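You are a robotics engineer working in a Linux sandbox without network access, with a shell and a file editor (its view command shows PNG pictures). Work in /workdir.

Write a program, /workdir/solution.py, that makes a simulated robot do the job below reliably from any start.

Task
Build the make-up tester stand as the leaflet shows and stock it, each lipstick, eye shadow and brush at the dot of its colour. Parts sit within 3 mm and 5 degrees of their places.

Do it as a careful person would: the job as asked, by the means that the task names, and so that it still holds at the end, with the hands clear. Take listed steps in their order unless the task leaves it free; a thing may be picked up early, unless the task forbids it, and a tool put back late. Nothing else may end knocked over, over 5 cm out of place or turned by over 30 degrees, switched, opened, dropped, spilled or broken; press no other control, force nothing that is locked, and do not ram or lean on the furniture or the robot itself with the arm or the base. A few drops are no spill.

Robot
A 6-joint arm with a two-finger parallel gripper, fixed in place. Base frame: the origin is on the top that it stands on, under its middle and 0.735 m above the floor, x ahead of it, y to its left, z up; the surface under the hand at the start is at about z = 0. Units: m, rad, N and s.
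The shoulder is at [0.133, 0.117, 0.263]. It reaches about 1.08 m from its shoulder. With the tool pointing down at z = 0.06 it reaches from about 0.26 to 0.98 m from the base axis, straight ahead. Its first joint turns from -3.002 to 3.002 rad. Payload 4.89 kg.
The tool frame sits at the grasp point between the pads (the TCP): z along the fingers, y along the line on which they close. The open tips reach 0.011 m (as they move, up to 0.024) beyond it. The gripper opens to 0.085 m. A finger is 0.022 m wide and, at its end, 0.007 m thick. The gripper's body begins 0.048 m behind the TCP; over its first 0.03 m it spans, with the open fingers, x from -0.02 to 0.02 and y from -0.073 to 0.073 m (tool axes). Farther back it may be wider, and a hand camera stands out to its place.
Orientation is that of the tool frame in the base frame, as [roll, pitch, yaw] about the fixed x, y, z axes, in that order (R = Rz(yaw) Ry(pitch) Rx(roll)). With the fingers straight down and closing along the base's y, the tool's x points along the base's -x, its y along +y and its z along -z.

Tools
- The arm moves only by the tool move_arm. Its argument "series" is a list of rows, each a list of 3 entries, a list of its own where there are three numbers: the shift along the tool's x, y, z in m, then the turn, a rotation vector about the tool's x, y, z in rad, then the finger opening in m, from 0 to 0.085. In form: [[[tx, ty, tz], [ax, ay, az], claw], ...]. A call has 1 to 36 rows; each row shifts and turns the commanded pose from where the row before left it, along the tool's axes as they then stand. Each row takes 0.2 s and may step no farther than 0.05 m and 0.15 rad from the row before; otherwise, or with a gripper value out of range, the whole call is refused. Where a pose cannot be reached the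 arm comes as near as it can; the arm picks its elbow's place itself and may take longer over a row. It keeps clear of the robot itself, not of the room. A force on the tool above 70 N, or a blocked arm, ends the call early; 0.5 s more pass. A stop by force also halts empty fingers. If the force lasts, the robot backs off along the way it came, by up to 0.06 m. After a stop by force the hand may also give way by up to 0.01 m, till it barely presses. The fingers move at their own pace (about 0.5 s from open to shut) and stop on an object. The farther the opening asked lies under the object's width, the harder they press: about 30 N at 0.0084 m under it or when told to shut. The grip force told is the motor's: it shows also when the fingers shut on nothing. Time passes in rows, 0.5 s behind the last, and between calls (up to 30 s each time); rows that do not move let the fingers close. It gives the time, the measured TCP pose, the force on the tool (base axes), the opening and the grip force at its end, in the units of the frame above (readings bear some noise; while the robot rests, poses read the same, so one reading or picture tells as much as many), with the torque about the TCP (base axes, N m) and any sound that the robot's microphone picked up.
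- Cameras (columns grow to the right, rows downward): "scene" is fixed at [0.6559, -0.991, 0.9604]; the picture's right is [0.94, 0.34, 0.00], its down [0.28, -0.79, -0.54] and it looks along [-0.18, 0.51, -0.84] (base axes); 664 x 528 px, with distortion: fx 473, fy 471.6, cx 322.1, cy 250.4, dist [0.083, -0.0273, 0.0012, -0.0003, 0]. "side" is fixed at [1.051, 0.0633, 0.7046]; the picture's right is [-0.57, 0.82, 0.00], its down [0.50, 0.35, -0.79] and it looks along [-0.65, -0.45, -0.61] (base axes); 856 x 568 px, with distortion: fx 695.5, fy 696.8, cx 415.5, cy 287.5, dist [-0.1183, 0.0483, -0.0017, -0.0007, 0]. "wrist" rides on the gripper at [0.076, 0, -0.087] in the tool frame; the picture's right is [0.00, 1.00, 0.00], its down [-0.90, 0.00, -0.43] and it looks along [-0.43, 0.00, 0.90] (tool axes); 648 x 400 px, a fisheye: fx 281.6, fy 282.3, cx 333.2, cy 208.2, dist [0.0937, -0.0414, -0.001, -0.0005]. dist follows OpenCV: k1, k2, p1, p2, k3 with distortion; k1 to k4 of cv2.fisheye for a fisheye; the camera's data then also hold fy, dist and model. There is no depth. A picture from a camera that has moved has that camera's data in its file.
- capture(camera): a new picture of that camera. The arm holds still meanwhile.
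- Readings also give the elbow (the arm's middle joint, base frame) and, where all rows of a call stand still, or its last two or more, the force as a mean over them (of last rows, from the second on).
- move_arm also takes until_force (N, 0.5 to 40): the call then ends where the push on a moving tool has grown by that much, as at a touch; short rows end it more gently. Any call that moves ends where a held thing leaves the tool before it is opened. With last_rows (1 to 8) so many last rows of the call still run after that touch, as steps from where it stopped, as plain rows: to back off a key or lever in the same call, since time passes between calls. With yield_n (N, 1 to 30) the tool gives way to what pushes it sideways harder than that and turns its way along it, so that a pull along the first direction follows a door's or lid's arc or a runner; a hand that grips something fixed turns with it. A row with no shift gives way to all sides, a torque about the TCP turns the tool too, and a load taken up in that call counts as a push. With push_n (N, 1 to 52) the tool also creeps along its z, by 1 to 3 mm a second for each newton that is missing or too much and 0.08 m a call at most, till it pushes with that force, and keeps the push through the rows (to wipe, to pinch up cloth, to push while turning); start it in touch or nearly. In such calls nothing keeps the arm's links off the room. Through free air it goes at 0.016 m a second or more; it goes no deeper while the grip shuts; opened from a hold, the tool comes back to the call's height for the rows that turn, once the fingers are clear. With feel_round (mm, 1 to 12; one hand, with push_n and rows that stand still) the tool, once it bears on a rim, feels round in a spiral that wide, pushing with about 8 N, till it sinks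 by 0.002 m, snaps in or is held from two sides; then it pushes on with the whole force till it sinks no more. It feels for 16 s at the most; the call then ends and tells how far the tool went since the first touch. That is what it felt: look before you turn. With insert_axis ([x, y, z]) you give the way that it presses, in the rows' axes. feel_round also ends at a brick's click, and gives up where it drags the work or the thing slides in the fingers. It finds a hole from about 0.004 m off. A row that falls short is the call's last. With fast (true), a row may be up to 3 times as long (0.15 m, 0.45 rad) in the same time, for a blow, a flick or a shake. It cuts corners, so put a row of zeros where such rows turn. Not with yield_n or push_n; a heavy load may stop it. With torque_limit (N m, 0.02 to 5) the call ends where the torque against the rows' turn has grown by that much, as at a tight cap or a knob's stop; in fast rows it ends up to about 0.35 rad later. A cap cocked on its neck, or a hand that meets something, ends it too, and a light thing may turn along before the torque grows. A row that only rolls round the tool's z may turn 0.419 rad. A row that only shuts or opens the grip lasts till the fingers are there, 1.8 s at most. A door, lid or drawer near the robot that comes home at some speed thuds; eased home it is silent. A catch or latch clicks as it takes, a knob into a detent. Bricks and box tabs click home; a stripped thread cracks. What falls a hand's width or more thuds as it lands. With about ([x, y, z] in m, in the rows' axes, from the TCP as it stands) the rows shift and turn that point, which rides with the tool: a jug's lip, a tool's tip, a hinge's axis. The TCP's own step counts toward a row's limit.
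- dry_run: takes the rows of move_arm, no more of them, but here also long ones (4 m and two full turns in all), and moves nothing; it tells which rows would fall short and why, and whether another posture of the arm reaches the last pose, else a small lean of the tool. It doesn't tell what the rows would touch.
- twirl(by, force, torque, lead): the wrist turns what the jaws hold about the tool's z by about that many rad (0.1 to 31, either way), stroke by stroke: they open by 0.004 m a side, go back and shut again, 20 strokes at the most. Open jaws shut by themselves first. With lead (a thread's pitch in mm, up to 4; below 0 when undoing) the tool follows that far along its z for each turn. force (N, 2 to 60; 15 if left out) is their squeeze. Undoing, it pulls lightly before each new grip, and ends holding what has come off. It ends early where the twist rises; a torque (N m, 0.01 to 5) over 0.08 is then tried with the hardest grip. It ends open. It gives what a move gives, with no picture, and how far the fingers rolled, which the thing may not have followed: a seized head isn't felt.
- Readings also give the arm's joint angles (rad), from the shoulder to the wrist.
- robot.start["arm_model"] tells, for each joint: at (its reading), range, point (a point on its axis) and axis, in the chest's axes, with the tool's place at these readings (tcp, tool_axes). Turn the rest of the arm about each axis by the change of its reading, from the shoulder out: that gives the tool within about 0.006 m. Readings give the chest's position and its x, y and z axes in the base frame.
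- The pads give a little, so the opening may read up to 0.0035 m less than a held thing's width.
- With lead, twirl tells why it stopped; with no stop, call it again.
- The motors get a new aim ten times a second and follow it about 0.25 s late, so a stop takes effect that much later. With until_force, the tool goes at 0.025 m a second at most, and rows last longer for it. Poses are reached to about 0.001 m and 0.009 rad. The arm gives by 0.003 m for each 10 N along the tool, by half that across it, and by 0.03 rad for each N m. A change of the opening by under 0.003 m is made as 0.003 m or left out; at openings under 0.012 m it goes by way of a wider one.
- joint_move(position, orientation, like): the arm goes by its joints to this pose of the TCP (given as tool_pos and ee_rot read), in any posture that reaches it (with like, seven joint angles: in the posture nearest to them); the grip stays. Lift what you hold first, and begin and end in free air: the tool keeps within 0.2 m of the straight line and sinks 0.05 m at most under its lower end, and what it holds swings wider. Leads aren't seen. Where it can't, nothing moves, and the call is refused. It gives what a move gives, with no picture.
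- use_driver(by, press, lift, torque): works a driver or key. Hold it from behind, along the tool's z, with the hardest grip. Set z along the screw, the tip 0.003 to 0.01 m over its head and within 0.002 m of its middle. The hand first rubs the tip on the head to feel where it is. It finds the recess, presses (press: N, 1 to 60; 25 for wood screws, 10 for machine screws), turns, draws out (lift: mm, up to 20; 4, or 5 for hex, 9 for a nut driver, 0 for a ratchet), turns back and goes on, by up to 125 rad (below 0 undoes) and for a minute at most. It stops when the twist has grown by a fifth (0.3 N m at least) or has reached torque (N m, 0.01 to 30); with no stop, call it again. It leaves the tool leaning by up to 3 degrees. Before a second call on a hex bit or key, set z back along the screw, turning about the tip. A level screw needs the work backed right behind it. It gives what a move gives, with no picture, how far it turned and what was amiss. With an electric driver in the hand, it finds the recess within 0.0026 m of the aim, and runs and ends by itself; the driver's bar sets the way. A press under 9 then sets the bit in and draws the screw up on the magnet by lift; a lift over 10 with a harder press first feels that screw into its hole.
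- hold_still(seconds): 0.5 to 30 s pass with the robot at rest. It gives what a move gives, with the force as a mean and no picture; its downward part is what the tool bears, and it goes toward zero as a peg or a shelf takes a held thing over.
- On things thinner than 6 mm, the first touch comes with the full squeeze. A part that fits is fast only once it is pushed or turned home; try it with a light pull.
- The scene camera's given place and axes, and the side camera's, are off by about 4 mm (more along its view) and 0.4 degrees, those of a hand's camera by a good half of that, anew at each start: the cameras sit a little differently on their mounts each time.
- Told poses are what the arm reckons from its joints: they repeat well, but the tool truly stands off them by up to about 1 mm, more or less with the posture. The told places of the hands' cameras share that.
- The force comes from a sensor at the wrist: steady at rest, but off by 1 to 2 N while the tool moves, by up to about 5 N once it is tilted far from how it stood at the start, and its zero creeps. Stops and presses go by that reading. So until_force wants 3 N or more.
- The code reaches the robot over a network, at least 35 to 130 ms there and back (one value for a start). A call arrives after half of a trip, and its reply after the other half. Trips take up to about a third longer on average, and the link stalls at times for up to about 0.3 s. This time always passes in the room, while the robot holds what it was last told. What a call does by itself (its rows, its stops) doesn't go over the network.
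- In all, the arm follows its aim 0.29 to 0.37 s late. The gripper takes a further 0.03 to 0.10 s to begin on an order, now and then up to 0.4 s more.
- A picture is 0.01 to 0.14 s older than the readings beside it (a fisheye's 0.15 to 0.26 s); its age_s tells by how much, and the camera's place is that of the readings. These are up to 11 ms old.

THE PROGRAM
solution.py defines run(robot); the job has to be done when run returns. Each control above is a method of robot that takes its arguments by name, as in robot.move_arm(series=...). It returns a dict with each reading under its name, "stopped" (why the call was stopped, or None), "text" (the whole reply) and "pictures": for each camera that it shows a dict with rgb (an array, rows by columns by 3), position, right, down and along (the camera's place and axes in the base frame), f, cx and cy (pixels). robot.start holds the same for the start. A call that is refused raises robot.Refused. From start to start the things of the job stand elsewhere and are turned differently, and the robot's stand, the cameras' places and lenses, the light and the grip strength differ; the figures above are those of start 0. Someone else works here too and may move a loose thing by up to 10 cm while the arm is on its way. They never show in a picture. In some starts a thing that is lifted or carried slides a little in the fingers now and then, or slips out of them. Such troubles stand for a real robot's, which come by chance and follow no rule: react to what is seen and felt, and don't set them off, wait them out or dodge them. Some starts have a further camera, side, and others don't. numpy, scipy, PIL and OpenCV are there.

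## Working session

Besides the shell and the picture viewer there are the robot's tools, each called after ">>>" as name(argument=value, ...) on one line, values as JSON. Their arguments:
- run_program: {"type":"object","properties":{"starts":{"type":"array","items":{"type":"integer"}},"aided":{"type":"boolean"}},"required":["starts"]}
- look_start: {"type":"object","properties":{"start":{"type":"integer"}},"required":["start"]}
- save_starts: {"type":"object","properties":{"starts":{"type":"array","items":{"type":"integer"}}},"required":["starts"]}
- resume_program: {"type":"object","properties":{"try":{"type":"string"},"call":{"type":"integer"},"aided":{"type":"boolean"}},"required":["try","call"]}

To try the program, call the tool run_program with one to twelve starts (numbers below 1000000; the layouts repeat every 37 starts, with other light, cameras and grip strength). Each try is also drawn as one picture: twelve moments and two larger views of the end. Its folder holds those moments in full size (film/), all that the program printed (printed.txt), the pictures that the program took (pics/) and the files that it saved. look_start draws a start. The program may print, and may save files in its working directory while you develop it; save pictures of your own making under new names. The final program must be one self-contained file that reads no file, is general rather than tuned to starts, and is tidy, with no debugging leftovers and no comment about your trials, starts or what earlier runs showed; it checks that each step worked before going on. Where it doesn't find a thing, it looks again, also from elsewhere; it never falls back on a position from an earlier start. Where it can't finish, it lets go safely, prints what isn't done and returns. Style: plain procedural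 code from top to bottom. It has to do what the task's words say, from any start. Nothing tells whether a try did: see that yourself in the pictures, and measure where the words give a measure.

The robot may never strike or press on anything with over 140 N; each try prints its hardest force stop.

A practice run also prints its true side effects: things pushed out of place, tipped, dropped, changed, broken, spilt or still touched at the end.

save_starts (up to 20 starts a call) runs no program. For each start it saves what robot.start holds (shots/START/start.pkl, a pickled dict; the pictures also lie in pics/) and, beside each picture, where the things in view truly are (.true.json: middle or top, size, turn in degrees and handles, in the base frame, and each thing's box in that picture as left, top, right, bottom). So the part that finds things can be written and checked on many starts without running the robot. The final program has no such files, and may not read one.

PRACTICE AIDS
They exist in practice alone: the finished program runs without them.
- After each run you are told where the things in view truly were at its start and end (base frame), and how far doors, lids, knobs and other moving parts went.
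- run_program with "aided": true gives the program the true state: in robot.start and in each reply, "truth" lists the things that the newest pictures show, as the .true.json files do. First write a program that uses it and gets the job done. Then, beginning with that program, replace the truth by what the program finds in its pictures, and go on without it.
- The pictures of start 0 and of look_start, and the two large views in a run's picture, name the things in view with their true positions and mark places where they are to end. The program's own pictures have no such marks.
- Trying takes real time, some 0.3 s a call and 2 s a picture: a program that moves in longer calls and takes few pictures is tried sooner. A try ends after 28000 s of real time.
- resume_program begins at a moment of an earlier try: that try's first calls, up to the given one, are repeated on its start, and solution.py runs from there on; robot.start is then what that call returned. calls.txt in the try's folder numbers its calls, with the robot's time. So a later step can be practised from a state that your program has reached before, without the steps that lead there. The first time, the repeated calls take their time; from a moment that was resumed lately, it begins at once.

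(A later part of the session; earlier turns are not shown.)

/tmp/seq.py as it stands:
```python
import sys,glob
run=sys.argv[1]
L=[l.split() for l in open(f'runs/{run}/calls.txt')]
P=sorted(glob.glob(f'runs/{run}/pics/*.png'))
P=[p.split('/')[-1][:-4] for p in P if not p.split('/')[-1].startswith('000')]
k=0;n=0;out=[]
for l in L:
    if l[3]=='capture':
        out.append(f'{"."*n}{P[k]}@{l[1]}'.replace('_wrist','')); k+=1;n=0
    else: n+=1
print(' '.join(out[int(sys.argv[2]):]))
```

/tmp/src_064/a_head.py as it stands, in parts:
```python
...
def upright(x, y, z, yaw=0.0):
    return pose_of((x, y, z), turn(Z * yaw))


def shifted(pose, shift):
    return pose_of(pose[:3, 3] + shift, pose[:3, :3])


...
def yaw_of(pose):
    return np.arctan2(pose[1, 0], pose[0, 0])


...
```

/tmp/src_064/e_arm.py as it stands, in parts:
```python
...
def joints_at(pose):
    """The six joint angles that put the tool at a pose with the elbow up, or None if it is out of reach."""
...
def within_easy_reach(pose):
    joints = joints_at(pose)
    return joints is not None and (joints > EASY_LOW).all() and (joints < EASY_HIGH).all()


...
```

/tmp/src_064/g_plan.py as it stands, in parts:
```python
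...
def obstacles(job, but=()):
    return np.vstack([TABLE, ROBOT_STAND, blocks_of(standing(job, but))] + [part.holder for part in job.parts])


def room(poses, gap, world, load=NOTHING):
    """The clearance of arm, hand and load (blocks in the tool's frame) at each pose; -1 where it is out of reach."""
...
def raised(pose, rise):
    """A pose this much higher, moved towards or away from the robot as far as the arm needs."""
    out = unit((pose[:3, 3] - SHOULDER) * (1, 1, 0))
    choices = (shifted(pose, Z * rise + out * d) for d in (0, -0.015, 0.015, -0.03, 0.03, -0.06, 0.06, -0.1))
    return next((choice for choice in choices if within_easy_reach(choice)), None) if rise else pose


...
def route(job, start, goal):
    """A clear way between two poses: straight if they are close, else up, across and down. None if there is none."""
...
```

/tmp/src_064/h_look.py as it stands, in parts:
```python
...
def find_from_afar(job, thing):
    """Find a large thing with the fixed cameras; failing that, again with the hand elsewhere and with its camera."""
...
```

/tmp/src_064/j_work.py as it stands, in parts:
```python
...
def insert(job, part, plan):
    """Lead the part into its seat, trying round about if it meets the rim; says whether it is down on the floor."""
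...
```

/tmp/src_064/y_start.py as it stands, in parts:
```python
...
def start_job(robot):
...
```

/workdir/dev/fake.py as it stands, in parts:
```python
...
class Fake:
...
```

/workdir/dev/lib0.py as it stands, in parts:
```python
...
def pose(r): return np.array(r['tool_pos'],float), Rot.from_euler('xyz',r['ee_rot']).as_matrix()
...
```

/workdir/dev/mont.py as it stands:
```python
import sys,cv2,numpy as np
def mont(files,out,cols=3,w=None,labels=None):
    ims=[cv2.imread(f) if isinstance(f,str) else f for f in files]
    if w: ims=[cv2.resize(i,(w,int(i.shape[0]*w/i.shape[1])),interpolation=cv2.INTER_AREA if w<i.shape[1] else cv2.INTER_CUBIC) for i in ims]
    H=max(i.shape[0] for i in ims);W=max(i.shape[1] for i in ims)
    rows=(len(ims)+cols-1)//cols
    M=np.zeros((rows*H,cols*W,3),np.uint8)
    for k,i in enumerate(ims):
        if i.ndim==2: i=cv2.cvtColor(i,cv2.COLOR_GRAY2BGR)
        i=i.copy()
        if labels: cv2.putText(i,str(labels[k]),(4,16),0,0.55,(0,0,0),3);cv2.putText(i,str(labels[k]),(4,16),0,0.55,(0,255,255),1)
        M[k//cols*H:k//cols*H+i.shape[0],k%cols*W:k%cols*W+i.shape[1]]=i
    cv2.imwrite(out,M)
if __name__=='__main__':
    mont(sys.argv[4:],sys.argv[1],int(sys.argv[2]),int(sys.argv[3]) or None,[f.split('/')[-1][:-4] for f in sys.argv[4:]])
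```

>>> run_program(starts=[175,176,177,178,179,180,181,182,183,184,185,186])

```text
start 175: the program ran to its end; ended at 934 s after 445 calls; force stops 0; side effects: none; picture: runs/064_start175/film.png
truly, at the start (base frame, m): tester stand base middle [0.644, 0.034, 0.012], turned -34.0 degrees; lipstick riser middle [0.433, -0.219, 0.018], turned 55.0 degrees; beige lipstick middle [0.778, 0.297, 0.04], turned 45.0 degrees; pink lipstick middle [0.679, 0.357, 0.036], turned 19.0 degrees; orange lipstick middle [0.794, 0.338, 0.04], turned -178.0 degrees; red lipstick middle [0.689, 0.287, 0.04], turned 45.0 degrees; purple lipstick middle [0.702, 0.22, 0.04], turned -150.0 degrees; brown lipstick middle [0.794, 0.41, 0.04], turned -75.0 degrees; blue eye shadow middle [0.893, 0.239, 0.013], turned 45.0 degrees; teal eye shadow middle [0.767, 0.195, 0.013], turned 45.0 degrees; green eye shadow middle [0.874, 0.36, 0.013], turned 131.0 degrees; yellow eye shadow middle [0.836, 0.182, 0.013], turned 45.0 degrees; grey eye shadow middle [0.798, 0.252, 0.013], turned -73.0 degrees; bronzer brush middle [0.364, -0.104, 0.071], turned 55.0 degrees; blush brush middle [0.393, -0.063, 0.067], turned 55.0 degrees; eye brush middle [0.336, -0.145, 0.062], turned 55.0 degrees
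truly, at the end (base frame, m): tester stand base middle [0.644, 0.034, 0.012], turned -34.0 degrees; lipstick riser middle [0.631, 0.053, 0.031], turned 146.0 degrees; beige lipstick middle [0.562, 0.099, 0.066], turned -64.0 degrees; pink lipstick middle [0.59, 0.08, 0.066], turned 76.0 degrees; orange lipstick middle [0.617, 0.062, 0.066], turned 118.0 degrees; red lipstick middle [0.644, 0.044, 0.066], turned 102.0 degrees; purple lipstick middle [0.672, 0.026, 0.066], turned 177.0 degrees; brown lipstick middle [0.7, 0.008, 0.066], turned -109.0 degrees; blue eye shadow middle [0.528, 0.044, 0.026], turned 56.0 degrees; teal eye shadow middle [0.571, 0.016, 0.026], turned -34.0 degrees; green eye shadow middle [0.614, -0.012, 0.026], turned -112.0 degrees; yellow eye shadow middle [0.656, -0.041, 0.026], turned -34.0 degrees; grey eye shadow middle [0.698, -0.069, 0.026], turned -108.0 degrees; bronzer brush middle [0.771, 0.024, 0.072], turned 37.0 degrees; blush brush middle [0.75, -0.005, 0.068], turned -84.0 degrees; eye brush middle [0.731, -0.035, 0.063], turned 21.0 degrees
The stand is built and stocked.

start 176: the program ran to its end; ended at 916 s after 443 calls; force stops 0; side effects: none; picture: runs/064_start176/film.png
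truly, at the start (base frame, m): tester stand base middle [0.521, -0.053, 0.012], turned 155.0 degrees; lipstick riser middle [0.338, -0.332, 0.018], turned 39.0 degrees; beige lipstick middle [0.678, 0.192, 0.04], turned 7.0 degrees; pink lipstick middle [0.666, 0.297, 0.04], turned 134.0 degrees; orange lipstick middle [0.725, 0.273, 0.04], turned 50.0 degrees; red lipstick middle [0.619, 0.216, 0.04], turned 45.0 degrees; purple lipstick middle [0.67, 0.143, 0.04], turned -9.0 degrees; brown lipstick middle [0.756, 0.332, 0.04], turned 10.0 degrees; blue eye shadow middle [0.822, 0.168, 0.013], turned 45.0 degrees; teal eye shadow middle [0.704, 0.091, 0.013], turned -168.0 degrees; green eye shadow middle [0.81, 0.237, 0.013], turned 45.0 degrees; yellow eye shadow middle [0.766, 0.111, 0.013], turned 45.0 degrees; grey eye shadow middle [0.754, 0.199, 0.013], turned 65.0 degrees; bronzer brush middle [0.304, -0.202, 0.071], turned 39.0 degrees; blush brush middle [0.343, -0.17, 0.067], turned 39.0 degrees; eye brush middle [0.265, -0.233, 0.062], turned 39.0 degrees
truly, at the end (base frame, m): tester stand base middle [0.521, -0.053, 0.012], turned 155.0 degrees; lipstick riser middle [0.538, -0.07, 0.031], turned -25.0 degrees; beige lipstick middle [0.612, -0.106, 0.066], turned -80.0 degrees; pink lipstick middle [0.583, -0.092, 0.066], turned -176.0 degrees; orange lipstick middle [0.553, -0.078, 0.066], turned 9.0 degrees; red lipstick middle [0.523, -0.063, 0.066], turned 19.0 degrees; purple lipstick middle [0.493, -0.049, 0.066], turned -35.0 degrees; brown lipstick middle [0.463, -0.034, 0.066], turned -15.0 degrees; blue eye shadow middle [0.638, -0.046, 0.026], turned -100.0 degrees; teal eye shadow middle [0.592, -0.025, 0.026], turned -88.0 degrees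; green eye shadow middle [0.545, -0.002, 0.026], turned -70.0 degrees; yellow eye shadow middle [0.5, 0.019, 0.026], turned 125.0 degrees; grey eye shadow middle [0.453, 0.041, 0.026], turned 9.0 degrees; bronzer brush middle [0.395, -0.062, 0.072], turned -77.0 degrees; blush brush middle [0.411, -0.03, 0.068], turned 165.0 degrees; eye brush middle [0.427, 0.003, 0.063], turned 133.0 degrees
The stand is built and stocked.

start 177: the program ran to its end; ended at 981 s after 462 calls; force stops 0; side effects: none; picture: runs/064_start177/film.png
truly, at the start (base frame, m): tester stand base middle [0.591, 0.048, 0.012], turned -39.0 degrees; lipstick riser middle [0.451, -0.227, 0.018], turned 36.0 degrees; beige lipstick middle [0.774, 0.254, 0.04], turned 156.0 degrees; pink lipstick middle [0.714, 0.339, 0.04], turned 157.0 degrees; orange lipstick middle [0.827, 0.346, 0.04], turned 45.0 degrees; red lipstick middle [0.63, 0.259, 0.04], turned -27.0 degrees; purple lipstick middle [0.675, 0.216, 0.04], turned -43.0 degrees; brown lipstick middle [0.788, 0.385, 0.04], turned 45.0 degrees; blue eye shadow middle [0.893, 0.238, 0.013], turned 45.0 degrees; teal eye shadow middle [0.765, 0.171, 0.013], turned -53.0 degrees; green eye shadow middle [0.88, 0.308, 0.013], turned 45.0 degrees; yellow eye shadow middle [0.837, 0.182, 0.013], turned 45.0 degrees; grey eye shadow middle [0.834, 0.263, 0.013], turned 159.0 degrees; bronzer brush middle [0.423, -0.095, 0.071], turned 36.0 degrees; blush brush middle [0.464, -0.065, 0.067], turned 36.0 degrees; eye brush middle [0.383, -0.124, 0.062], turned 36.0 degrees
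truly, at the end (base frame, m): tester stand base middle [0.591, 0.048, 0.012], turned -39.0 degrees; lipstick riser middle [0.579, 0.067, 0.031], turned 141.0 degrees; beige lipstick middle [0.514, 0.119, 0.066], turned 73.0 degrees; pink lipstick middle [0.54, 0.098, 0.066], turned 119.0 degrees; orange lipstick middle [0.566, 0.077, 0.066], turned 6.0 degrees; red lipstick middle [0.592, 0.057, 0.066], turned -66.0 degrees; purple lipstick middle [0.617, 0.037, 0.066], turned -81.0 degrees; brown lipstick middle [0.643, 0.017, 0.066], turned 6.0 degrees; blue eye shadow middle [0.476, 0.068, 0.026], turned 51.0 degrees; teal eye shadow middle [0.515, 0.036, 0.026], turned 44.0 degrees; green eye shadow middle [0.555, 0.004, 0.026], turned 97.0 degrees; yellow eye shadow middle [0.595, -0.028, 0.026], turned 142.0 degrees; grey eye shadow middle [0.635, -0.059, 0.026], turned 120.0 degrees; bronzer brush middle [0.716, 0.028, 0.072], turned 13.0 degrees; blush brush middle [0.692, -0.001, 0.068], turned -138.0 degrees; eye brush middle [0.671, -0.029, 0.063], turned -93.0 degrees
The stand is built and stocked.

start 178: the program ran to its end; ended at 1094 s after 519 calls; force stops 0; side effects: none; picture: runs/064_start178/film.png
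truly, at the start (base frame, m): tester stand base middle [0.551, -0.047, 0.012], turned 123.0 degrees; lipstick riser middle [0.356, -0.3, 0.018], turned 51.0 degrees; beige lipstick middle [0.678, 0.188, 0.04], turned -128.0 degrees; pink lipstick middle [0.673, 0.284, 0.04], turned -23.0 degrees; orange lipstick middle [0.748, 0.28, 0.04], turned 49.0 degrees; red lipstick middle [0.591, 0.231, 0.04], turned -102.0 degrees; purple lipstick middle [0.619, 0.136, 0.04], turned 4.0 degrees; brown lipstick middle [0.723, 0.314, 0.04], turned 168.0 degrees; blue eye shadow middle [0.821, 0.177, 0.013], turned 49.0 degrees; teal eye shadow middle [0.722, 0.128, 0.013], turned -32.0 degrees; green eye shadow middle [0.804, 0.245, 0.013], turned 49.0 degrees; yellow eye shadow middle [0.785, 0.11, 0.013], turned 100.0 degrees; grey eye shadow middle [0.748, 0.208, 0.013], turned 75.0 degrees; bronzer brush middle [0.295, -0.18, 0.071], turned 51.0 degrees; blush brush middle [0.326, -0.141, 0.067], turned 51.0 degrees; eye brush middle [0.263, -0.22, 0.062], turned 51.0 degrees
truly, at the end (base frame, m): tester stand base middle [0.551, -0.047, 0.012], turned 123.0 degrees; lipstick riser middle [0.556, -0.07, 0.031], turned 123.0 degrees; beige lipstick middle [0.602, -0.138, 0.066], turned 147.0 degrees; pink lipstick middle [0.583, -0.111, 0.066], turned -80.0 degrees; orange lipstick middle [0.566, -0.083, 0.066], turned 83.0 degrees; red lipstick middle [0.547, -0.055, 0.066], turned -158.0 degrees; purple lipstick middle [0.53, -0.028, 0.066], turned -53.0 degrees; brown lipstick middle [0.512, 0.0, 0.066], turned 111.0 degrees; blue eye shadow middle [0.653, -0.102, 0.026], turned -97.0 degrees; teal eye shadow middle [0.626, -0.059, 0.026], turned 18.0 degrees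; green eye shadow middle [0.598, -0.016, 0.026], turned 23.0 degrees; yellow eye shadow middle [0.57, 0.026, 0.026], turned 148.0 degrees; grey eye shadow middle [0.542, 0.069, 0.026], turned 109.0 degrees; bronzer brush middle [0.439, 0.011, 0.072], turned 159.0 degrees; blush brush middle [0.469, 0.031, 0.068], turned -140.0 degrees; eye brush middle [0.499, 0.051, 0.063], turned 115.0 degrees
The header slipped out of the fingers.
The stand is built and stocked.

start 179: the program ran to its end; ended at 906 s after 442 calls; force stops 0; side effects: none; picture: runs/064_start179/film.png
truly, at the start (base frame, m): tester stand base middle [0.344, -0.442, 0.012], turned 87.0 degrees; lipstick riser middle [0.524, -0.622, 0.014], turned -75.0 degrees; beige lipstick middle [0.363, -0.125, 0.04], turned 78.0 degrees; pink lipstick middle [0.285, -0.14, 0.04], turned 90.0 degrees; orange lipstick middle [0.34, -0.07, 0.04], turned 90.0 degrees; red lipstick middle [0.275, -0.189, 0.04], turned -156.0 degrees; purple lipstick middle [0.341, -0.158, 0.04], turned 5.0 degrees; brown lipstick middle [0.26, -0.081, 0.04], turned -170.0 degrees; blue eye shadow middle [0.463, -0.1, 0.013], turned 90.0 degrees; teal eye shadow middle [0.41, -0.257, 0.013], turned -175.0 degrees; green eye shadow middle [0.405, -0.06, 0.013], turned 90.0 degrees; yellow eye shadow middle [0.463, -0.18, 0.013], turned 90.0 degrees; grey eye shadow middle [0.405, -0.14, 0.013], turned 90.0 degrees; bronzer brush middle [0.329, -0.704, 0.071], turned 87.0 degrees; blush brush middle [0.331, -0.655, 0.067], turned 87.0 degrees; eye brush middle [0.326, -0.754, 0.062], turned 87.0 degrees
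truly, at the end (base frame, m): tester stand base middle [0.344, -0.442, 0.012], turned 87.0 degrees; lipstick riser middle [0.335, -0.464, 0.031], turned -93.0 degrees; beige lipstick middle [0.331, -0.547, 0.066], turned 1.0 degrees; pink lipstick middle [0.333, -0.514, 0.066], turned 150.0 degrees; orange lipstick middle [0.334, -0.481, 0.066], turned 162.0 degrees; red lipstick middle [0.336, -0.447, 0.066], turned 170.0 degrees; purple lipstick middle [0.338, -0.415, 0.066], turned -88.0 degrees; brown lipstick middle [0.339, -0.382, 0.066], turned -69.0 degrees; blue eye shadow middle [0.394, -0.547, 0.026], turned 12.0 degrees; teal eye shadow middle [0.398, -0.496, 0.026], turned -128.0 degrees; green eye shadow middle [0.4, -0.446, 0.026], turned 132.0 degrees; yellow eye shadow middle [0.402, -0.395, 0.026], turned 117.0 degrees; grey eye shadow middle [0.405, -0.343, 0.026], turned 149.0 degrees; bronzer brush middle [0.287, -0.325, 0.072], turned 112.0 degrees; blush brush middle [0.324, -0.331, 0.068], turned 69.0 degrees; eye brush middle [0.36, -0.333, 0.063], turned 54.0 degrees
The stand is built and stocked.

start 180: the program ran to its end; ended at 138 s after 34 calls; force stops 0; side effects: none; picture: runs/064_start180/film.png
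truly, at the start (base frame, m): tester stand base middle [0.374, -0.426, 0.012], turned -168.0 degrees; lipstick riser middle [0.459, -0.727, 0.018], turned -90.0 degrees; beige lipstick middle [0.357, -0.153, 0.04], turned 141.0 degrees; pink lipstick middle [0.259, -0.131, 0.04], turned -110.0 degrees; orange lipstick middle [0.34, -0.07, 0.04], turned 90.0 degrees; red lipstick middle [0.254, -0.209, 0.04], turned 169.0 degrees; purple lipstick middle [0.327, -0.257, 0.04], turned 15.0 degrees; brown lipstick middle [0.285, -0.07, 0.04], turned 90.0 degrees; blue eye shadow middle [0.463, -0.1, 0.013], turned 90.0 degrees; teal eye shadow middle [0.392, -0.205, 0.013], turned -113.0 degrees; green eye shadow middle [0.4, -0.017, 0.013], turned 146.0 degrees; yellow eye shadow middle [0.463, -0.18, 0.013], turned 90.0 degrees; grey eye shadow middle [0.405, -0.14, 0.013], turned 90.0 degrees; bronzer brush middle [0.32, -0.715, 0.071], turned 91.0 degrees; blush brush middle [0.319, -0.665, 0.067], turned 91.0 degrees; eye brush middle [0.321, -0.765, 0.062], turned 91.0 degrees
truly, at the end (base frame, m): tester stand base middle [0.374, -0.426, 0.012], turned -168.0 degrees; lipstick riser middle [0.459, -0.727, 0.018], turned -90.0 degrees; beige lipstick middle [0.357, -0.153, 0.04], turned 141.0 degrees; pink lipstick middle [0.259, -0.131, 0.04], turned -110.0 degrees; orange lipstick middle [0.34, -0.07, 0.04], turned 90.0 degrees; red lipstick middle [0.254, -0.209, 0.04], turned 169.0 degrees; purple lipstick middle [0.327, -0.257, 0.04], turned 15.0 degrees; brown lipstick middle [0.285, -0.07, 0.04], turned 90.0 degrees; blue eye shadow middle [0.463, -0.1, 0.013], turned 90.0 degrees; teal eye shadow middle [0.392, -0.205, 0.013], turned -113.0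 degrees; green eye shadow middle [0.4, -0.017, 0.013], turned 146.0 degrees; yellow eye shadow middle [0.463, -0.18, 0.013], turned 90.0 degrees; grey eye shadow middle [0.405, -0.14, 0.013], turned 90.0 degrees; bronzer brush middle [0.32, -0.715, 0.071], turned 91.0 degrees; blush brush middle [0.319, -0.665, 0.067], turned 91.0 degrees; eye brush middle [0.321, -0.765, 0.062], turned 91.0 degrees
Stopped: the hand camera could not be measured
Not done: riser, beige lipstick, pink lipstick, orange lipstick, red lipstick, purple lipstick, brown lipstick, blue eye shadow, teal eye shadow, green eye shadow, yellow eye shadow, grey eye shadow, left post, right post, mirror, header, eye brush, blush brush, bronzer brush

start 181: the program ran to its end; ended at 943 s after 467 calls; force stops 0; side effects: none; picture: runs/064_start181/film.png
truly, at the start (base frame, m): tester stand base middle [0.499, -0.001, 0.012], turned 40.0 degrees; lipstick riser middle [0.36, -0.31, 0.018], turned 44.0 degrees; beige lipstick middle [0.694, 0.203, 0.04], turned 167.0 degrees; pink lipstick middle [0.629, 0.261, 0.04], turned 150.0 degrees; orange lipstick middle [0.756, 0.276, 0.04], turned 45.0 degrees; red lipstick middle [0.556, 0.232, 0.036], turned -101.0 degrees; purple lipstick middle [0.608, 0.167, 0.04], turned -87.0 degrees; brown lipstick middle [0.686, 0.296, 0.04], turned -155.0 degrees; blue eye shadow middle [0.81, 0.161, 0.013], turned -66.0 degrees; teal eye shadow middle [0.696, 0.124, 0.013], turned 45.0 degrees; green eye shadow middle [0.816, 0.283, 0.013], turned 55.0 degrees; yellow eye shadow middle [0.766, 0.111, 0.013], turned 45.0 degrees; grey eye shadow middle [0.753, 0.181, 0.013], turned 45.0 degrees; bronzer brush middle [0.316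, -0.183, 0.071], turned 44.0 degrees; blush brush middle [0.352, -0.148, 0.067], turned 44.0 degrees; eye brush middle [0.279, -0.217, 0.062], turned 44.0 degrees
truly, at the end (base frame, m): tester stand base middle [0.499, -0.001, 0.012], turned 40.0 degrees; lipstick riser middle [0.477, -0.009, 0.031], turned 40.0 degrees; beige lipstick middle [0.414, -0.062, 0.066], turned -153.0 degrees; pink lipstick middle [0.439, -0.041, 0.066], turned -171.0 degrees; orange lipstick middle [0.465, -0.02, 0.066], turned 85.0 degrees; red lipstick middle [0.489, 0.002, 0.066], turned -61.0 degrees; purple lipstick middle [0.515, 0.023, 0.066], turned -47.0 degrees; brown lipstick middle [0.54, 0.044, 0.066], turned -114.0 degrees; blue eye shadow middle [0.457, -0.11, 0.026], turned 19.0 degrees; teal eye shadow middle [0.496, -0.077, 0.026], turned -5.0 degrees; green eye shadow middle [0.535, -0.043, 0.026], turned 126.0 degrees; yellow eye shadow middle [0.574, -0.01, 0.026], turned 40.0 degrees; grey eye shadow middle [0.613, 0.022, 0.026], turned 85.0 degrees; bronzer brush middle [0.543, 0.118, 0.072], turned 143.0 degrees; blush brush middle [0.566, 0.09, 0.068], turned 68.0 degrees; eye brush middle [0.589, 0.062, 0.063], turned 83.0 degrees
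The green eye shadow slipped out of the fingers.
The stand is built and stocked.

start 182: the program ran to its end; ended at 353 s after 163 calls; force stops 0; side effects: none; picture: runs/064_start182/film.png
truly, at the start (base frame, m): tester stand base middle [0.496, 0.001, 0.012], turned 38.0 degrees; lipstick riser middle [0.324, -0.34, 0.018], turned 43.0 degrees; beige lipstick middle [0.714, 0.219, 0.04], turned -53.0 degrees; pink lipstick middle [0.668, 0.295, 0.04], turned -18.0 degrees; orange lipstick middle [0.751, 0.279, 0.04], turned 45.0 degrees; red lipstick middle [0.578, 0.206, 0.04], turned 108.0 degrees; purple lipstick middle [0.65, 0.229, 0.04], turned 9.0 degrees; brown lipstick middle [0.724, 0.332, 0.04], turned -117.0 degrees; blue eye shadow middle [0.829, 0.177, 0.013], turned -22.0 degrees; teal eye shadow middle [0.67, 0.109, 0.013], turned -69.0 degrees; green eye shadow middle [0.841, 0.259, 0.013], turned 161.0 degrees; yellow eye shadow middle [0.76, 0.114, 0.013], turned 45.0 degrees; grey eye shadow middle [0.747, 0.183, 0.013], turned 45.0 degrees; bronzer brush middle [0.279, -0.212, 0.071], turned 43.0 degrees; blush brush middle [0.315, -0.178, 0.067], turned 43.0 degrees; eye brush middle [0.243, -0.247, 0.062], turned 43.0 degrees
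truly, at the end (base frame, m): tester stand base middle [0.496, 0.001, 0.012], turned 38.0 degrees; lipstick riser middle [0.293, -0.338, 0.018], turned 43.0 degrees; beige lipstick middle [0.714, 0.219, 0.04], turned -53.0 degrees; pink lipstick middle [0.668, 0.295, 0.04], turned -18.0 degrees; orange lipstick middle [0.751, 0.279, 0.04], turned 45.0 degrees; red lipstick middle [0.578, 0.206, 0.04], turned 108.0 degrees; purple lipstick middle [0.65, 0.229, 0.04], turned 9.0 degrees; brown lipstick middle [0.724, 0.332, 0.04], turned -117.0 degrees; blue eye shadow middle [0.829, 0.177, 0.013], turned -22.0 degrees; teal eye shadow middle [0.67, 0.109, 0.013], turned -69.0 degrees; green eye shadow middle [0.841, 0.259, 0.013], turned 161.0 degrees; yellow eye shadow middle [0.76, 0.114, 0.013], turned 45.0 degrees; grey eye shadow middle [0.747, 0.183, 0.013], turned 45.0 degrees; bronzer brush middle [0.279, -0.212, 0.071], turned 43.0 degrees; blush brush middle [0.315, -0.178, 0.067], turned 43.0 degrees; eye brush middle [0.243, -0.247, 0.062], turned 43.0 degrees
Stopped: a step of the leaflet could not be finished
Not done: riser, beige lipstick, pink lipstick, orange lipstick, red lipstick, purple lipstick, brown lipstick, blue eye shadow, teal eye shadow, green eye shadow, yellow eye shadow, grey eye shadow, left post, right post, mirror, header, eye brush, blush brush, bronzer brush

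start 183: the program ran to its end; ended at 845 s after 420 calls; force stops 0; side effects: none; picture: runs/064_start183/film.png
truly, at the start (base frame, m): tester stand base middle [0.387, -0.468, 0.012], turned 18.0 degrees; lipstick riser middle [0.472, -0.803, 0.018], turned -89.0 degrees; beige lipstick middle [0.322, -0.182, 0.04], turned 63.0 degrees; pink lipstick middle [0.272, -0.153, 0.04], turned 91.0 degrees; orange lipstick middle [0.326, -0.082, 0.04], turned 91.0 degrees; red lipstick middle [0.263, -0.207, 0.04], turned -12.0 degrees; purple lipstick middle [0.319, -0.261, 0.04], turned 27.0 degrees; brown lipstick middle [0.261, -0.05, 0.04], turned -13.0 degrees; blue eye shadow middle [0.47, -0.112, 0.013], turned -17.0 degrees; teal eye shadow middle [0.427, -0.268, 0.013], turned -53.0 degrees; green eye shadow middle [0.419, -0.044, 0.013], turned -150.0 degrees; yellow eye shadow middle [0.452, -0.204, 0.013], turned -122.0 degrees; grey eye shadow middle [0.372, -0.152, 0.013], turned 2.0 degrees; bronzer brush middle [0.33, -0.746, 0.071], turned 94.0 degrees; blush brush middle [0.326, -0.696, 0.067], turned 94.0 degrees; eye brush middle [0.333, -0.796, 0.062], turned 94.0 degrees
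truly, at the end (base frame, m): tester stand base middle [0.388, -0.468, 0.012], turned 18.0 degrees; lipstick riser middle [0.365, -0.467, 0.031], turned 18.0 degrees; beige lipstick middle [0.286, -0.493, 0.066], turned 81.0 degrees; pink lipstick middle [0.318, -0.482, 0.066], turned 169.0 degrees; orange lipstick middle [0.349, -0.473, 0.066], turned 124.0 degrees; red lipstick middle [0.381, -0.462, 0.066], turned 37.0 degrees; purple lipstick middle [0.412, -0.452, 0.066], turned 46.0 degrees; brown lipstick middle [0.443, -0.441, 0.066], turned 21.0 degrees; blue eye shadow middle [0.308, -0.553, 0.026], turned -133.0 degrees; teal eye shadow middle [0.357, -0.537, 0.026], turned -80.0 degrees; green eye shadow middle [0.405, -0.521, 0.026], turned 169.0 degrees; yellow eye shadow middle [0.454, -0.505, 0.026], turned -133.0 degrees; grey eye shadow middle [0.502, -0.489, 0.026], turned 5.0 degrees; bronzer brush middle [0.473, -0.375, 0.072], turned 157.0 degrees; blush brush middle [0.484, -0.409, 0.068], turned 97.0 degrees; eye brush middle [0.495, -0.443, 0.063], turned -173.0 degrees
The stand is built and stocked.

start 184: the program ran to its end; ended at 932 s after 453 calls; force stops 0; side effects: none; picture: runs/064_start184/film.png
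truly, at the start (base frame, m): tester stand base middle [0.55, -0.053, 0.012], turned 38.0 degrees; lipstick riser middle [0.35, -0.309, 0.018], turned 51.0 degrees; beige lipstick middle [0.707, 0.226, 0.04], turned 45.0 degrees; pink lipstick middle [0.682, 0.284, 0.04], turned 14.0 degrees; orange lipstick middle [0.757, 0.249, 0.04], turned -28.0 degrees; red lipstick middle [0.582, 0.221, 0.04], turned -31.0 degrees; purple lipstick middle [0.676, 0.209, 0.04], turned -71.0 degrees; brown lipstick middle [0.751, 0.366, 0.04], turned -3.0 degrees; blue eye shadow middle [0.849, 0.169, 0.013], turned -49.0 degrees; teal eye shadow middle [0.664, 0.111, 0.013], turned 139.0 degrees; green eye shadow middle [0.832, 0.267, 0.013], turned 145.0 degrees; yellow eye shadow middle [0.766, 0.111, 0.013], turned 45.0 degrees; grey eye shadow middle [0.753, 0.18, 0.013], turned 45.0 degrees; bronzer brush middle [0.289, -0.189, 0.071], turned 51.0 degrees; blush brush middle [0.32, -0.15, 0.067], turned 51.0 degrees; eye brush middle [0.257, -0.227, 0.062], turned 51.0 degrees
truly, at the end (base frame, m): tester stand base middle [0.55, -0.053, 0.012], turned 38.0 degrees; lipstick riser middle [0.528, -0.06, 0.031], turned 38.0 degrees; beige lipstick middle [0.464, -0.111, 0.066], turned 24.0 degrees; pink lipstick middle [0.489, -0.09, 0.066], turned 52.0 degrees; orange lipstick middle [0.515, -0.07, 0.066], turned 11.0 degrees; red lipstick middle [0.541, -0.049, 0.066], turned 7.0 degrees; purple lipstick middle [0.567, -0.029, 0.066], turned -33.0 degrees; brown lipstick middle [0.593, -0.009, 0.066], turned -85.0 degrees; blue eye shadow middle [0.504, -0.159, 0.026], turned 34.0 degrees; teal eye shadow middle [0.544, -0.128, 0.026], turned 86.0 degrees; green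 eye shadow middle [0.585, -0.096, 0.026], turned 93.0 degrees; yellow eye shadow middle [0.624, -0.066, 0.026], turned 38.0 degrees; grey eye shadow middle [0.665, -0.034, 0.026], turned 83.0 degrees; bronzer brush middle [0.598, 0.064, 0.072], turned 149.0 degrees; blush brush middle [0.62, 0.036, 0.068], turned 44.0 degrees; eye brush middle [0.643, 0.007, 0.063], turned 75.0 degrees
The stand is built and stocked.

start 185: the program ran to its end; ended at 888 s after 415 calls; force stops 0; side effects: none; picture: runs/064_start185/film.png
truly, at the start (base frame, m): tester stand base middle [0.409, -0.456, 0.012], turned 91.0 degrees; lipstick riser middle [0.499, -0.805, 0.018], turned -94.0 degrees; beige lipstick middle [0.312, -0.178, 0.04], turned -92.0 degrees; pink lipstick middle [0.228, -0.14, 0.036], turned -15.0 degrees; orange lipstick middle [0.34, -0.07, 0.04], turned 90.0 degrees; red lipstick middle [0.285, -0.21, 0.04], turned 90.0 degrees; purple lipstick middle [0.332, -0.241, 0.04], turned 142.0 degrees; brown lipstick middle [0.229, -0.057, 0.036], turned 133.0 degrees; blue eye shadow middle [0.486, -0.104, 0.013], turned -42.0 degrees; teal eye shadow middle [0.429, -0.26, 0.013], turned -175.0 degrees; green eye shadow middle [0.412, -0.065, 0.013], turned 143.0 degrees; yellow eye shadow middle [0.463, -0.18, 0.013], turned 90.0 degrees; grey eye shadow middle [0.405, -0.14, 0.013], turned 90.0 degrees; bronzer brush middle [0.356, -0.747, 0.071], turned 88.0 degrees; blush brush middle [0.358, -0.697, 0.067], turned 88.0 degrees; eye brush middle [0.354, -0.797, 0.062], turned 88.0 degrees
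truly, at the end (base frame, m): tester stand base middle [0.409, -0.456, 0.012], turned 91.0 degrees; lipstick riser middle [0.401, -0.478, 0.031], turned -89.0 degrees; beige lipstick middle [0.403, -0.561, 0.066], turned -166.0 degrees; pink lipstick middle [0.402, -0.528, 0.066], turned 107.0 degrees; orange lipstick middle [0.402, -0.495, 0.066], turned -179.0 degrees; red lipstick middle [0.4, -0.462, 0.066], turned 1.0 degrees; purple lipstick middle [0.4, -0.428, 0.066], turned 53.0 degrees; brown lipstick middle [0.4, -0.395, 0.066], turned -121.0 degrees; blue eye shadow middle [0.466, -0.557, 0.026], turned -130.0 degrees; teal eye shadow middle [0.466, -0.506, 0.026], turned -129.0 degrees; green eye shadow middle [0.464, -0.455, 0.026], turned 174.0 degrees; yellow eye shadow middle [0.463, -0.404, 0.026], turned 136.0 degrees; grey eye shadow middle [0.462, -0.353, 0.026], turned 151.0 degrees; bronzer brush middle [0.345, -0.347, 0.072], turned 180.0 degrees; blush brush middle [0.381, -0.346, 0.068], turned 89.0 degrees; eye brush middle [0.417, -0.345, 0.063], turned 28.0 degrees
The stand is built and stocked.

start 186: the program ran to its end; ended at 1138 s after 547 calls; force stops 0; side effects: none; picture: runs/064_start186/film.png
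truly, at the start (base frame, m): tester stand base middle [0.435, -0.449, 0.012], turned -91.0 degrees; lipstick riser middle [0.446, -0.755, 0.018], turned 93.0 degrees; beige lipstick middle [0.321, -0.168, 0.04], turned 43.0 degrees; pink lipstick middle [0.183, -0.136, 0.009], turned -88.0 degrees; orange lipstick middle [0.34, -0.07, 0.04], turned 90.0 degrees; red lipstick middle [0.264, -0.246, 0.04], turned -17.0 degrees; purple lipstick middle [0.307, -0.255, 0.04], turned 19.0 degrees; brown lipstick middle [0.266, -0.112, 0.04], turned 127.0 degrees; blue eye shadow middle [0.485, -0.102, 0.013], turned 50.0 degrees; teal eye shadow middle [0.397, -0.262, 0.013], turned 54.0 degrees; green eye shadow middle [0.405, -0.06, 0.013], turned 90.0 degrees; yellow eye shadow middle [0.463, -0.18, 0.013], turned 90.0 degrees; grey eye shadow middle [0.373, -0.132, 0.013], turned 74.0 degrees; bronzer brush middle [0.32, -0.707, 0.071], turned 93.0 degrees; blush brush middle [0.317, -0.657, 0.067], turned 93.0 degrees; eye brush middle [0.323, -0.757, 0.062], turned 93.0 degrees
truly, at the end (base frame, m): tester stand base middle [0.435, -0.449, 0.012], turned -91.0 degrees; lipstick riser middle [0.444, -0.428, 0.031], turned 89.0 degrees; beige lipstick middle [0.446, -0.345, 0.066], turned -33.0 degrees; pink lipstick middle [0.445, -0.378, 0.066], turned 158.0 degrees; orange lipstick middle [0.444, -0.411, 0.066], turned 27.0 degrees; red lipstick middle [0.443, -0.445, 0.066], turned 87.0 degrees; purple lipstick middle [0.443, -0.478, 0.066], turned 122.0 degrees; brown lipstick middle [0.442, -0.511, 0.066], turned 51.0 degrees; blue eye shadow middle [0.381, -0.346, 0.026], turned 4.0 degrees; teal eye shadow middle [0.38, -0.397, 0.026], turned 99.0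 degrees; green eye shadow middle [0.378, -0.448, 0.026], turned 29.0 degrees; yellow eye shadow middle [0.377, -0.499, 0.026], turned 133.0 degrees; grey eye shadow middle [0.377, -0.55, 0.026], turned -14.0 degrees; bronzer brush middle [0.495, -0.561, 0.072], turned 2.0 degrees; blush brush middle [0.458, -0.56, 0.068], turned -88.0 degrees; eye brush middle [0.422, -0.559, 0.063], turned -87.0 degrees
The pink lipstick slipped out of the fingers.
The pink lipstick slipped out of the fingers.
The right post slipped out of the fingers.
The stand is built and stocked.
```

```bash
cd /workdir; python3 /tmp/seq.py 064_start180 0; echo; python3 /tmp/seq.py 064_start182 0; P=runs/064_start180/pics; python3 dev/mont.py v/a.png 4 0 $P/000_scene.png $(ls $P/*.png | grep -v 000_ | head -7)
```

```text
001_scene@0.1 002_side@0.2 003_scene@0.8 004_side@0.9 005_scene@18.6 006_side@18.7 007_scene@36.8 008_side@36.9 009_scene@50.3 010_side@50.4 011_scene@57.5 012_side@57.6 013_scene@64.8 014_side@64.9 015_scene@72.0 016_side@72.1 017_scene@79.1 018_side@79.2 019_scene@87.0 020_side@87.1 021_scene@94.4 022_side@94.5 023_scene@101.8 024_side@101.8 025_scene@109.0 026_side@109.1 027_scene@116.6 028_side@116.7 029_scene@123.6 030_side@123.7 031_scene@130.6 032_side@130.7 033_scene@137.8 034_side@137.9

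001_scene@0.1 002_side@0.3 003_scene@0.8 004_side@1.0 ...009@8.9 .012@15.7 ........024@40.7 .026@45.5 .029@50.7 .031@54.4 .034@62.7 .036@65.8 037_scene@66.2 038_side@66.3 .041@82.5 .043@86.0 .046@90.8 .049@103.8 .051@107.6 .054@114.1 .057@121.9 .059@126.0 060_scene@126.2 061_side@126.3 .063@130.7 .066@133.7 .068@137.5 069_scene@140.7 070_side@140.9 .072@144.4 .075@148.2 .077@152.0 078_scene@155.1 079_side@155.2 .081@158.7 .084@163.6 .086@167.0 087_scene@170.3 088_side@170.4 .090@174.2 .092@179.0 .095@183.2 096_scene@186.4 097_side@186.6 .099@190.3 .101@195.1 .104@199.2 105_scene@202.4 106_side@202.5 .108@206.3 .110@211.1 .113@214.9 114_scene@218.1 115_side@218.2 .117@221.9 .119@226.7 .122@230.7 123_scene@233.9 124_side@234.0 .126@237.7 .128@242.6 .131@246.4 132_scene@249.4 133_side@249.6 .135@253.3 .137@258.1 .139@261.9 140_scene@264.9 141_side@265.1 .143@268.8 .145@273.6 .147@277.4 148_scene@280.6 149_side@280.8 .151@284.5 .153@289.4 .155@293.2 .158@304.1 .160@307.9 ........170@331.0 .172@334.3 173_scene@334.7 174_side@334.9 .176@338.6 .178@342.2 179_scene@342.6 180_side@342.8 .182@346.9 .184@350.5
```

View /workdir/v/a.png

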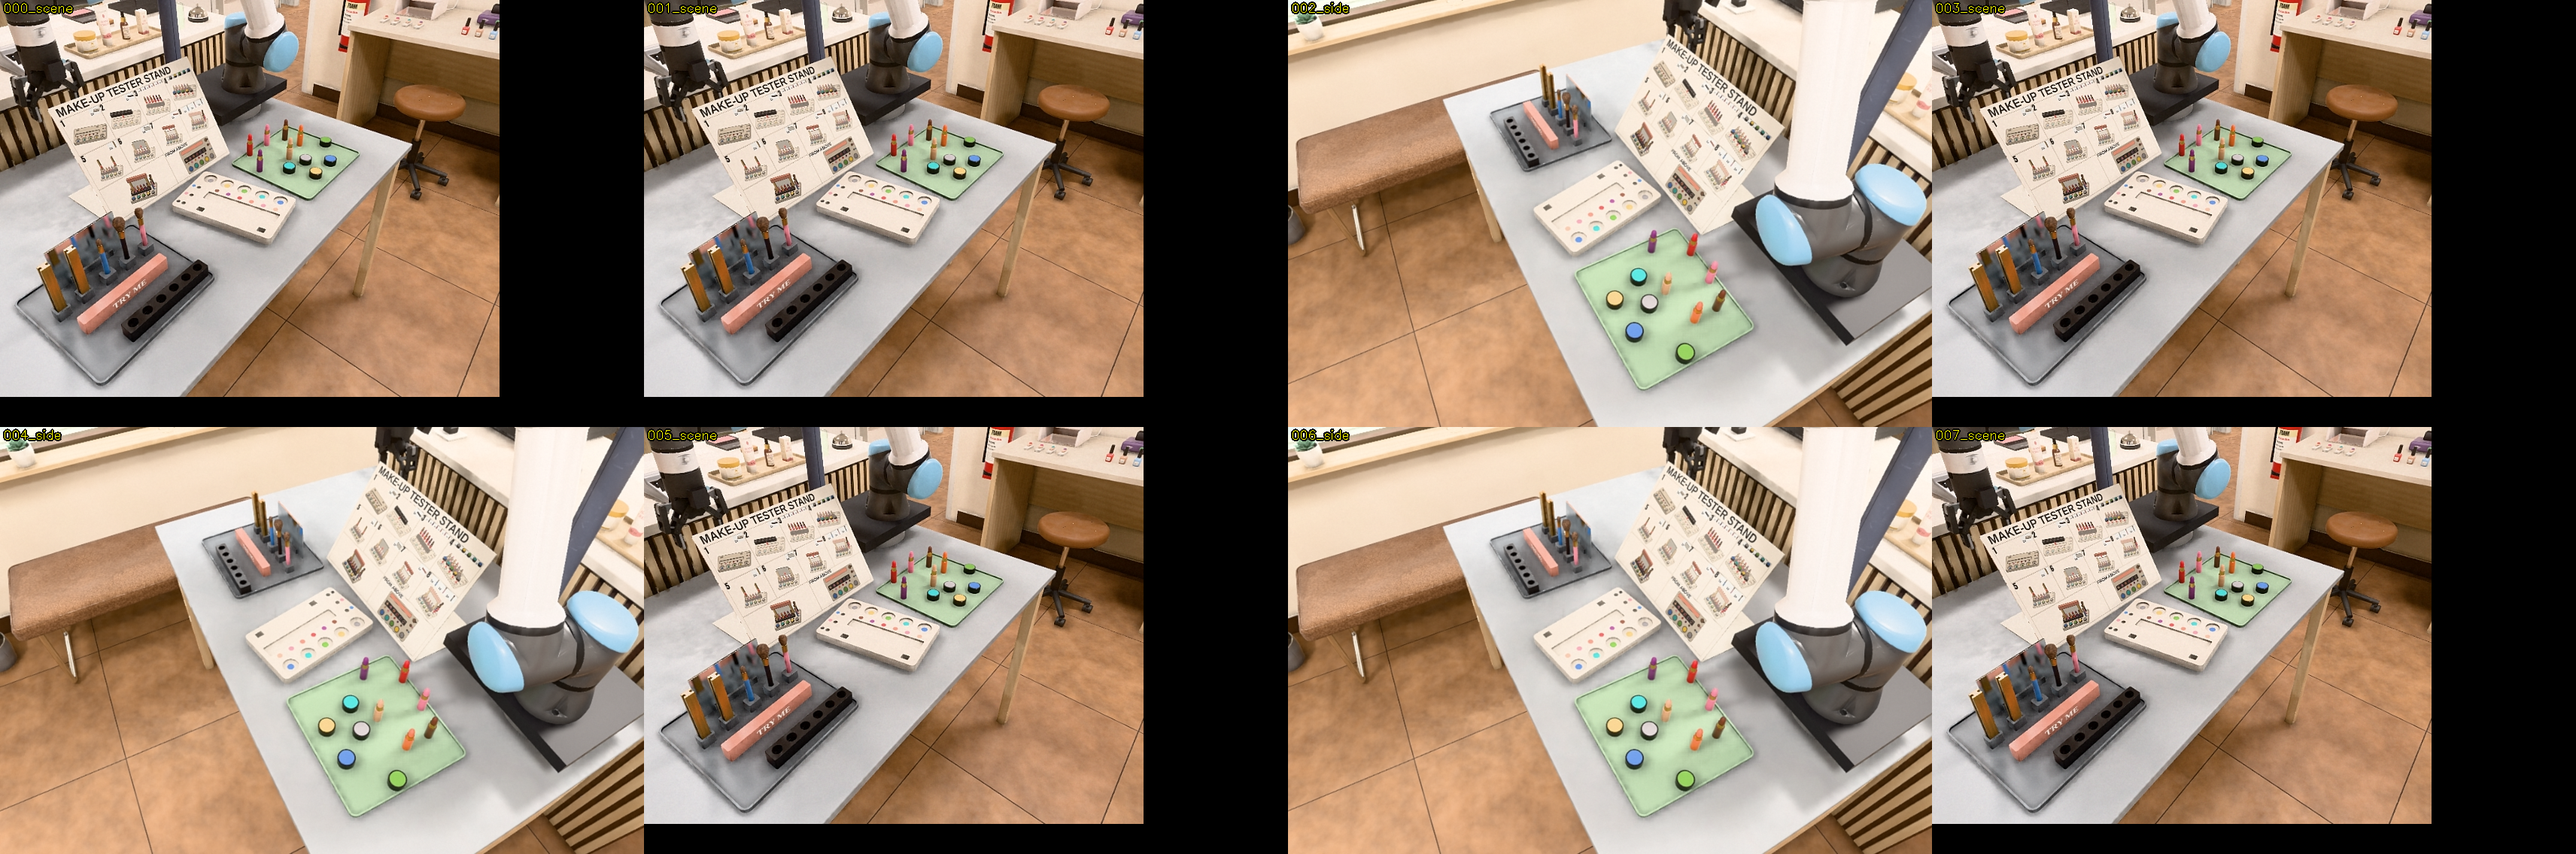

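>>> save_starts(starts=[180,182])

```text
shots/180: start.pkl, pics/000_scene.true.json, pics/000_wrist.true.json, pics/000_side.true.json
shots/182: start.pkl, pics/000_scene.true.json, pics/000_wrist.true.json, pics/000_side.true.json
```

```bash
cd /workdir; cat dev/fake.py; ls shots | wc -l; ls dev | tr '\n' ' '
```

```text
# kinematic stand-in for smoke tests: wrist pictures are warped from the scene picture onto the table plane
from dbg import *
import time
class Fake:
    class Refused(Exception): pass
    def __init__(s,n,L):
        s.L=L; s.start=start(n); s.H=L['hand_pose'](s.start); s.t=0; s.gap=0.085
        s.cam=L['inverse'](s.H)@L['make_view'](s.start['pictures']['wrist']).told; s.scene=L['make_view'](s.start['pictures']['scene'])
    def move_arm(s,series,**k):
        from scipy.spatial.transform import Rotation as R
        assert 1<=len(series)<=36
        for a,b,g in series:
            assert np.linalg.norm(a)<=0.05 and np.linalg.norm(b)<=0.15
            s.H=s.H@s.L['pose_of'](a,s.L['turn'](b)); s.t+=0.2; s.gap=max(g,0.002)
        return dict(t=s.t,tool_pos=s.H[:3,3].tolist(),ee_rot=R.from_matrix(s.H[:3,:3]).as_euler('xyz').tolist(),stopped=None,finger_gap=s.gap,wrist_force=[0,0,0],text='')
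    def capture(s,camera):
        p=dict(s.start['pictures'][camera])
        if camera=='wrist':
            C=s.H@s.cam; p.update(position=C[:3,3],right=C[:3,0],down=C[:3,1],along=C[:3,2]); v=s.L['make_view'](p)
            h,w=v.image.shape[:2]; px=np.stack(np.meshgrid(np.arange(w),np.arange(h)),-1).reshape(-1,2)
            r=s.L['rays'](v,px); P=C[:3,3]+r*((0.02-C[2,3])/np.minimum(r[:,2:],-1e-3))
            p['rgb']=s.L['sample'](s.scene.image,s.L['project'](s.scene,P)).reshape(h,w,3)
        return {'pictures':{camera:p}}
if __name__=='__main__':
    os.chdir('/tmp'); L={'__name__':'x'}; exec(compile(open('/workdir/solution.py').read(),'/workdir/solution.py','exec'),L)
    os.chdir('/tmp'); t0=time.time(); L['run'](Fake(int(sys.argv[1]),L)); print('cpu',time.time()-t0)
197
_lib.py ba.py ba0.pkl bars.py bases.json bias.py br.py build.sh cam.py cb.py cf.py col.py data.py dbg.py dims.py dims2.py edit.py ends.py ends2.py ev.sh ex1.py ex2.py ex3.py ex4.py ex5.py ex6.py exp1.py exp10.py exp2.py exp3.py exp4.py exp5.py exp6.py exp7.py exp8.py exp9.py exp_common.py fake.py fall.py fin.py final.py foot.py hdr.py hh.py hooks.py hv.py leaf.pkl leaf.py lf.py lib0.py ls.py mont.py n.sh np.py plate.py post.py ps.py py.py sg.py sh2.py show.py st.py t1.py t10.py t11.py t12.py t13.py t14.py t15.py t16.py t17.py t18.py t19.py t2.py t20.py t21.py t22.py t23.py t24.py t25.py t26.py t27.py t28.py t3.py t4.py t5.py t6.py t7.py t8.py t9.py tr.py w2.py why.py x0.pkl 
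```

```bash
cd /workdir; cat > /tmp/t.py <<'EOF'
import sys; sys.path.insert(0,'/workdir/dev')
from data import *
job=start_job(Fake(180,L))
find_from_afar(job, job.leaflet); job.table = upright(*job.leaflet.pose[:2, 3], 0, yaw_of(job.leaflet.pose))
find_from_afar(job, job.base)
print(job.hand.round(3), job.reading['joint angles'], joints_at(job.hand), within_easy_reach(job.hand))
print(job.leaflet.pose.round(3))
print('room', room([job.hand],job.gap,obstacles(job)), room([job.hand],job.gap,obstacles(job,[job.leaflet])))
high = raised(job.hand, max(0, 0.42 - job.hand[2, 3])); print(high)
for r in (0.02,0.05,0.08,0.1,0.12,0.14,0.16): print(r, joints_at(shifted(job.hand,Z*r)), raised(job.hand,r) is not None)
if high is not None:
    lp=job.leaflet.pose; job.leaflet.pose=None
    print(room([job.hand,high],job.gap,obstacles(job)), route(job,job.hand,high) is not None)
EOF
python3 /tmp/t.py
```

```text
[[-1.    -0.    -0.     0.031]
 [-0.     1.     0.    -0.63 ]
 [ 0.     0.    -1.     0.247]
 [ 0.     0.     0.     1.   ]] [-1.831, 0.391, 0.0, 1.618, 2.009, 1.571, -1.829] [-1.83022303  0.39078653  1.61874566  2.00913852  1.57090098 -1.83063035] True
[[-0.002 -0.867 -0.499  0.193]
 [ 1.     0.001 -0.005 -0.445]
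 [ 0.005 -0.499  0.866  0.007]
 [ 0.     0.     0.     1.   ]]
room [-0.01684435] [-0.01684435]
[[-9.99999917e-01 -4.07346365e-04 -1.65931089e-07  3.13000000e-02]
 [-4.07346399e-04  9.99999834e-01  4.07346365e-04 -6.30400000e-01]
 [ 0.00000000e+00  4.07346399e-04 -9.99999917e-01  4.20000000e-01]
 [ 0.00000000e+00  0.00000000e+00  0.00000000e+00  1.00000000e+00]]
0.02 [-1.83022303  0.37179998  1.59034446  1.96175076  1.57090098 -1.83063035] True
0.05 [-1.83022303  0.34722888  1.54326182  1.89009703  1.57090098 -1.83063035] True
0.08 [-1.83022303  0.32745342  1.49069961  1.81775936  1.57090098 -1.83063035] True
0.1 [-1.83022303  0.31699289  1.45252175  1.76912096  1.57090098 -1.83063035] True
0.12 [-1.83022303  0.30875715  1.4117386   1.72010208  1.57090098 -1.83063035] True
0.14 [-1.83022303  0.30279444  1.36823624  1.67063701  1.57090098 -1.83063035] True
0.16 [-1.83022303  0.29916527  1.32186483  1.62063643  1.57090098 -1.83063035] True
[-0.01684435 -0.01617536] False
```

```bash
cd /workdir; P=runs/064_start182/pics; python3 dev/mont.py v/a.png 3 0 $P/057_wrist.png $P/059_wrist.png $P/063_wrist.png $P/066_wrist.png $P/068_wrist.png $P/077_wrist.png
```

```text
(no output)
```

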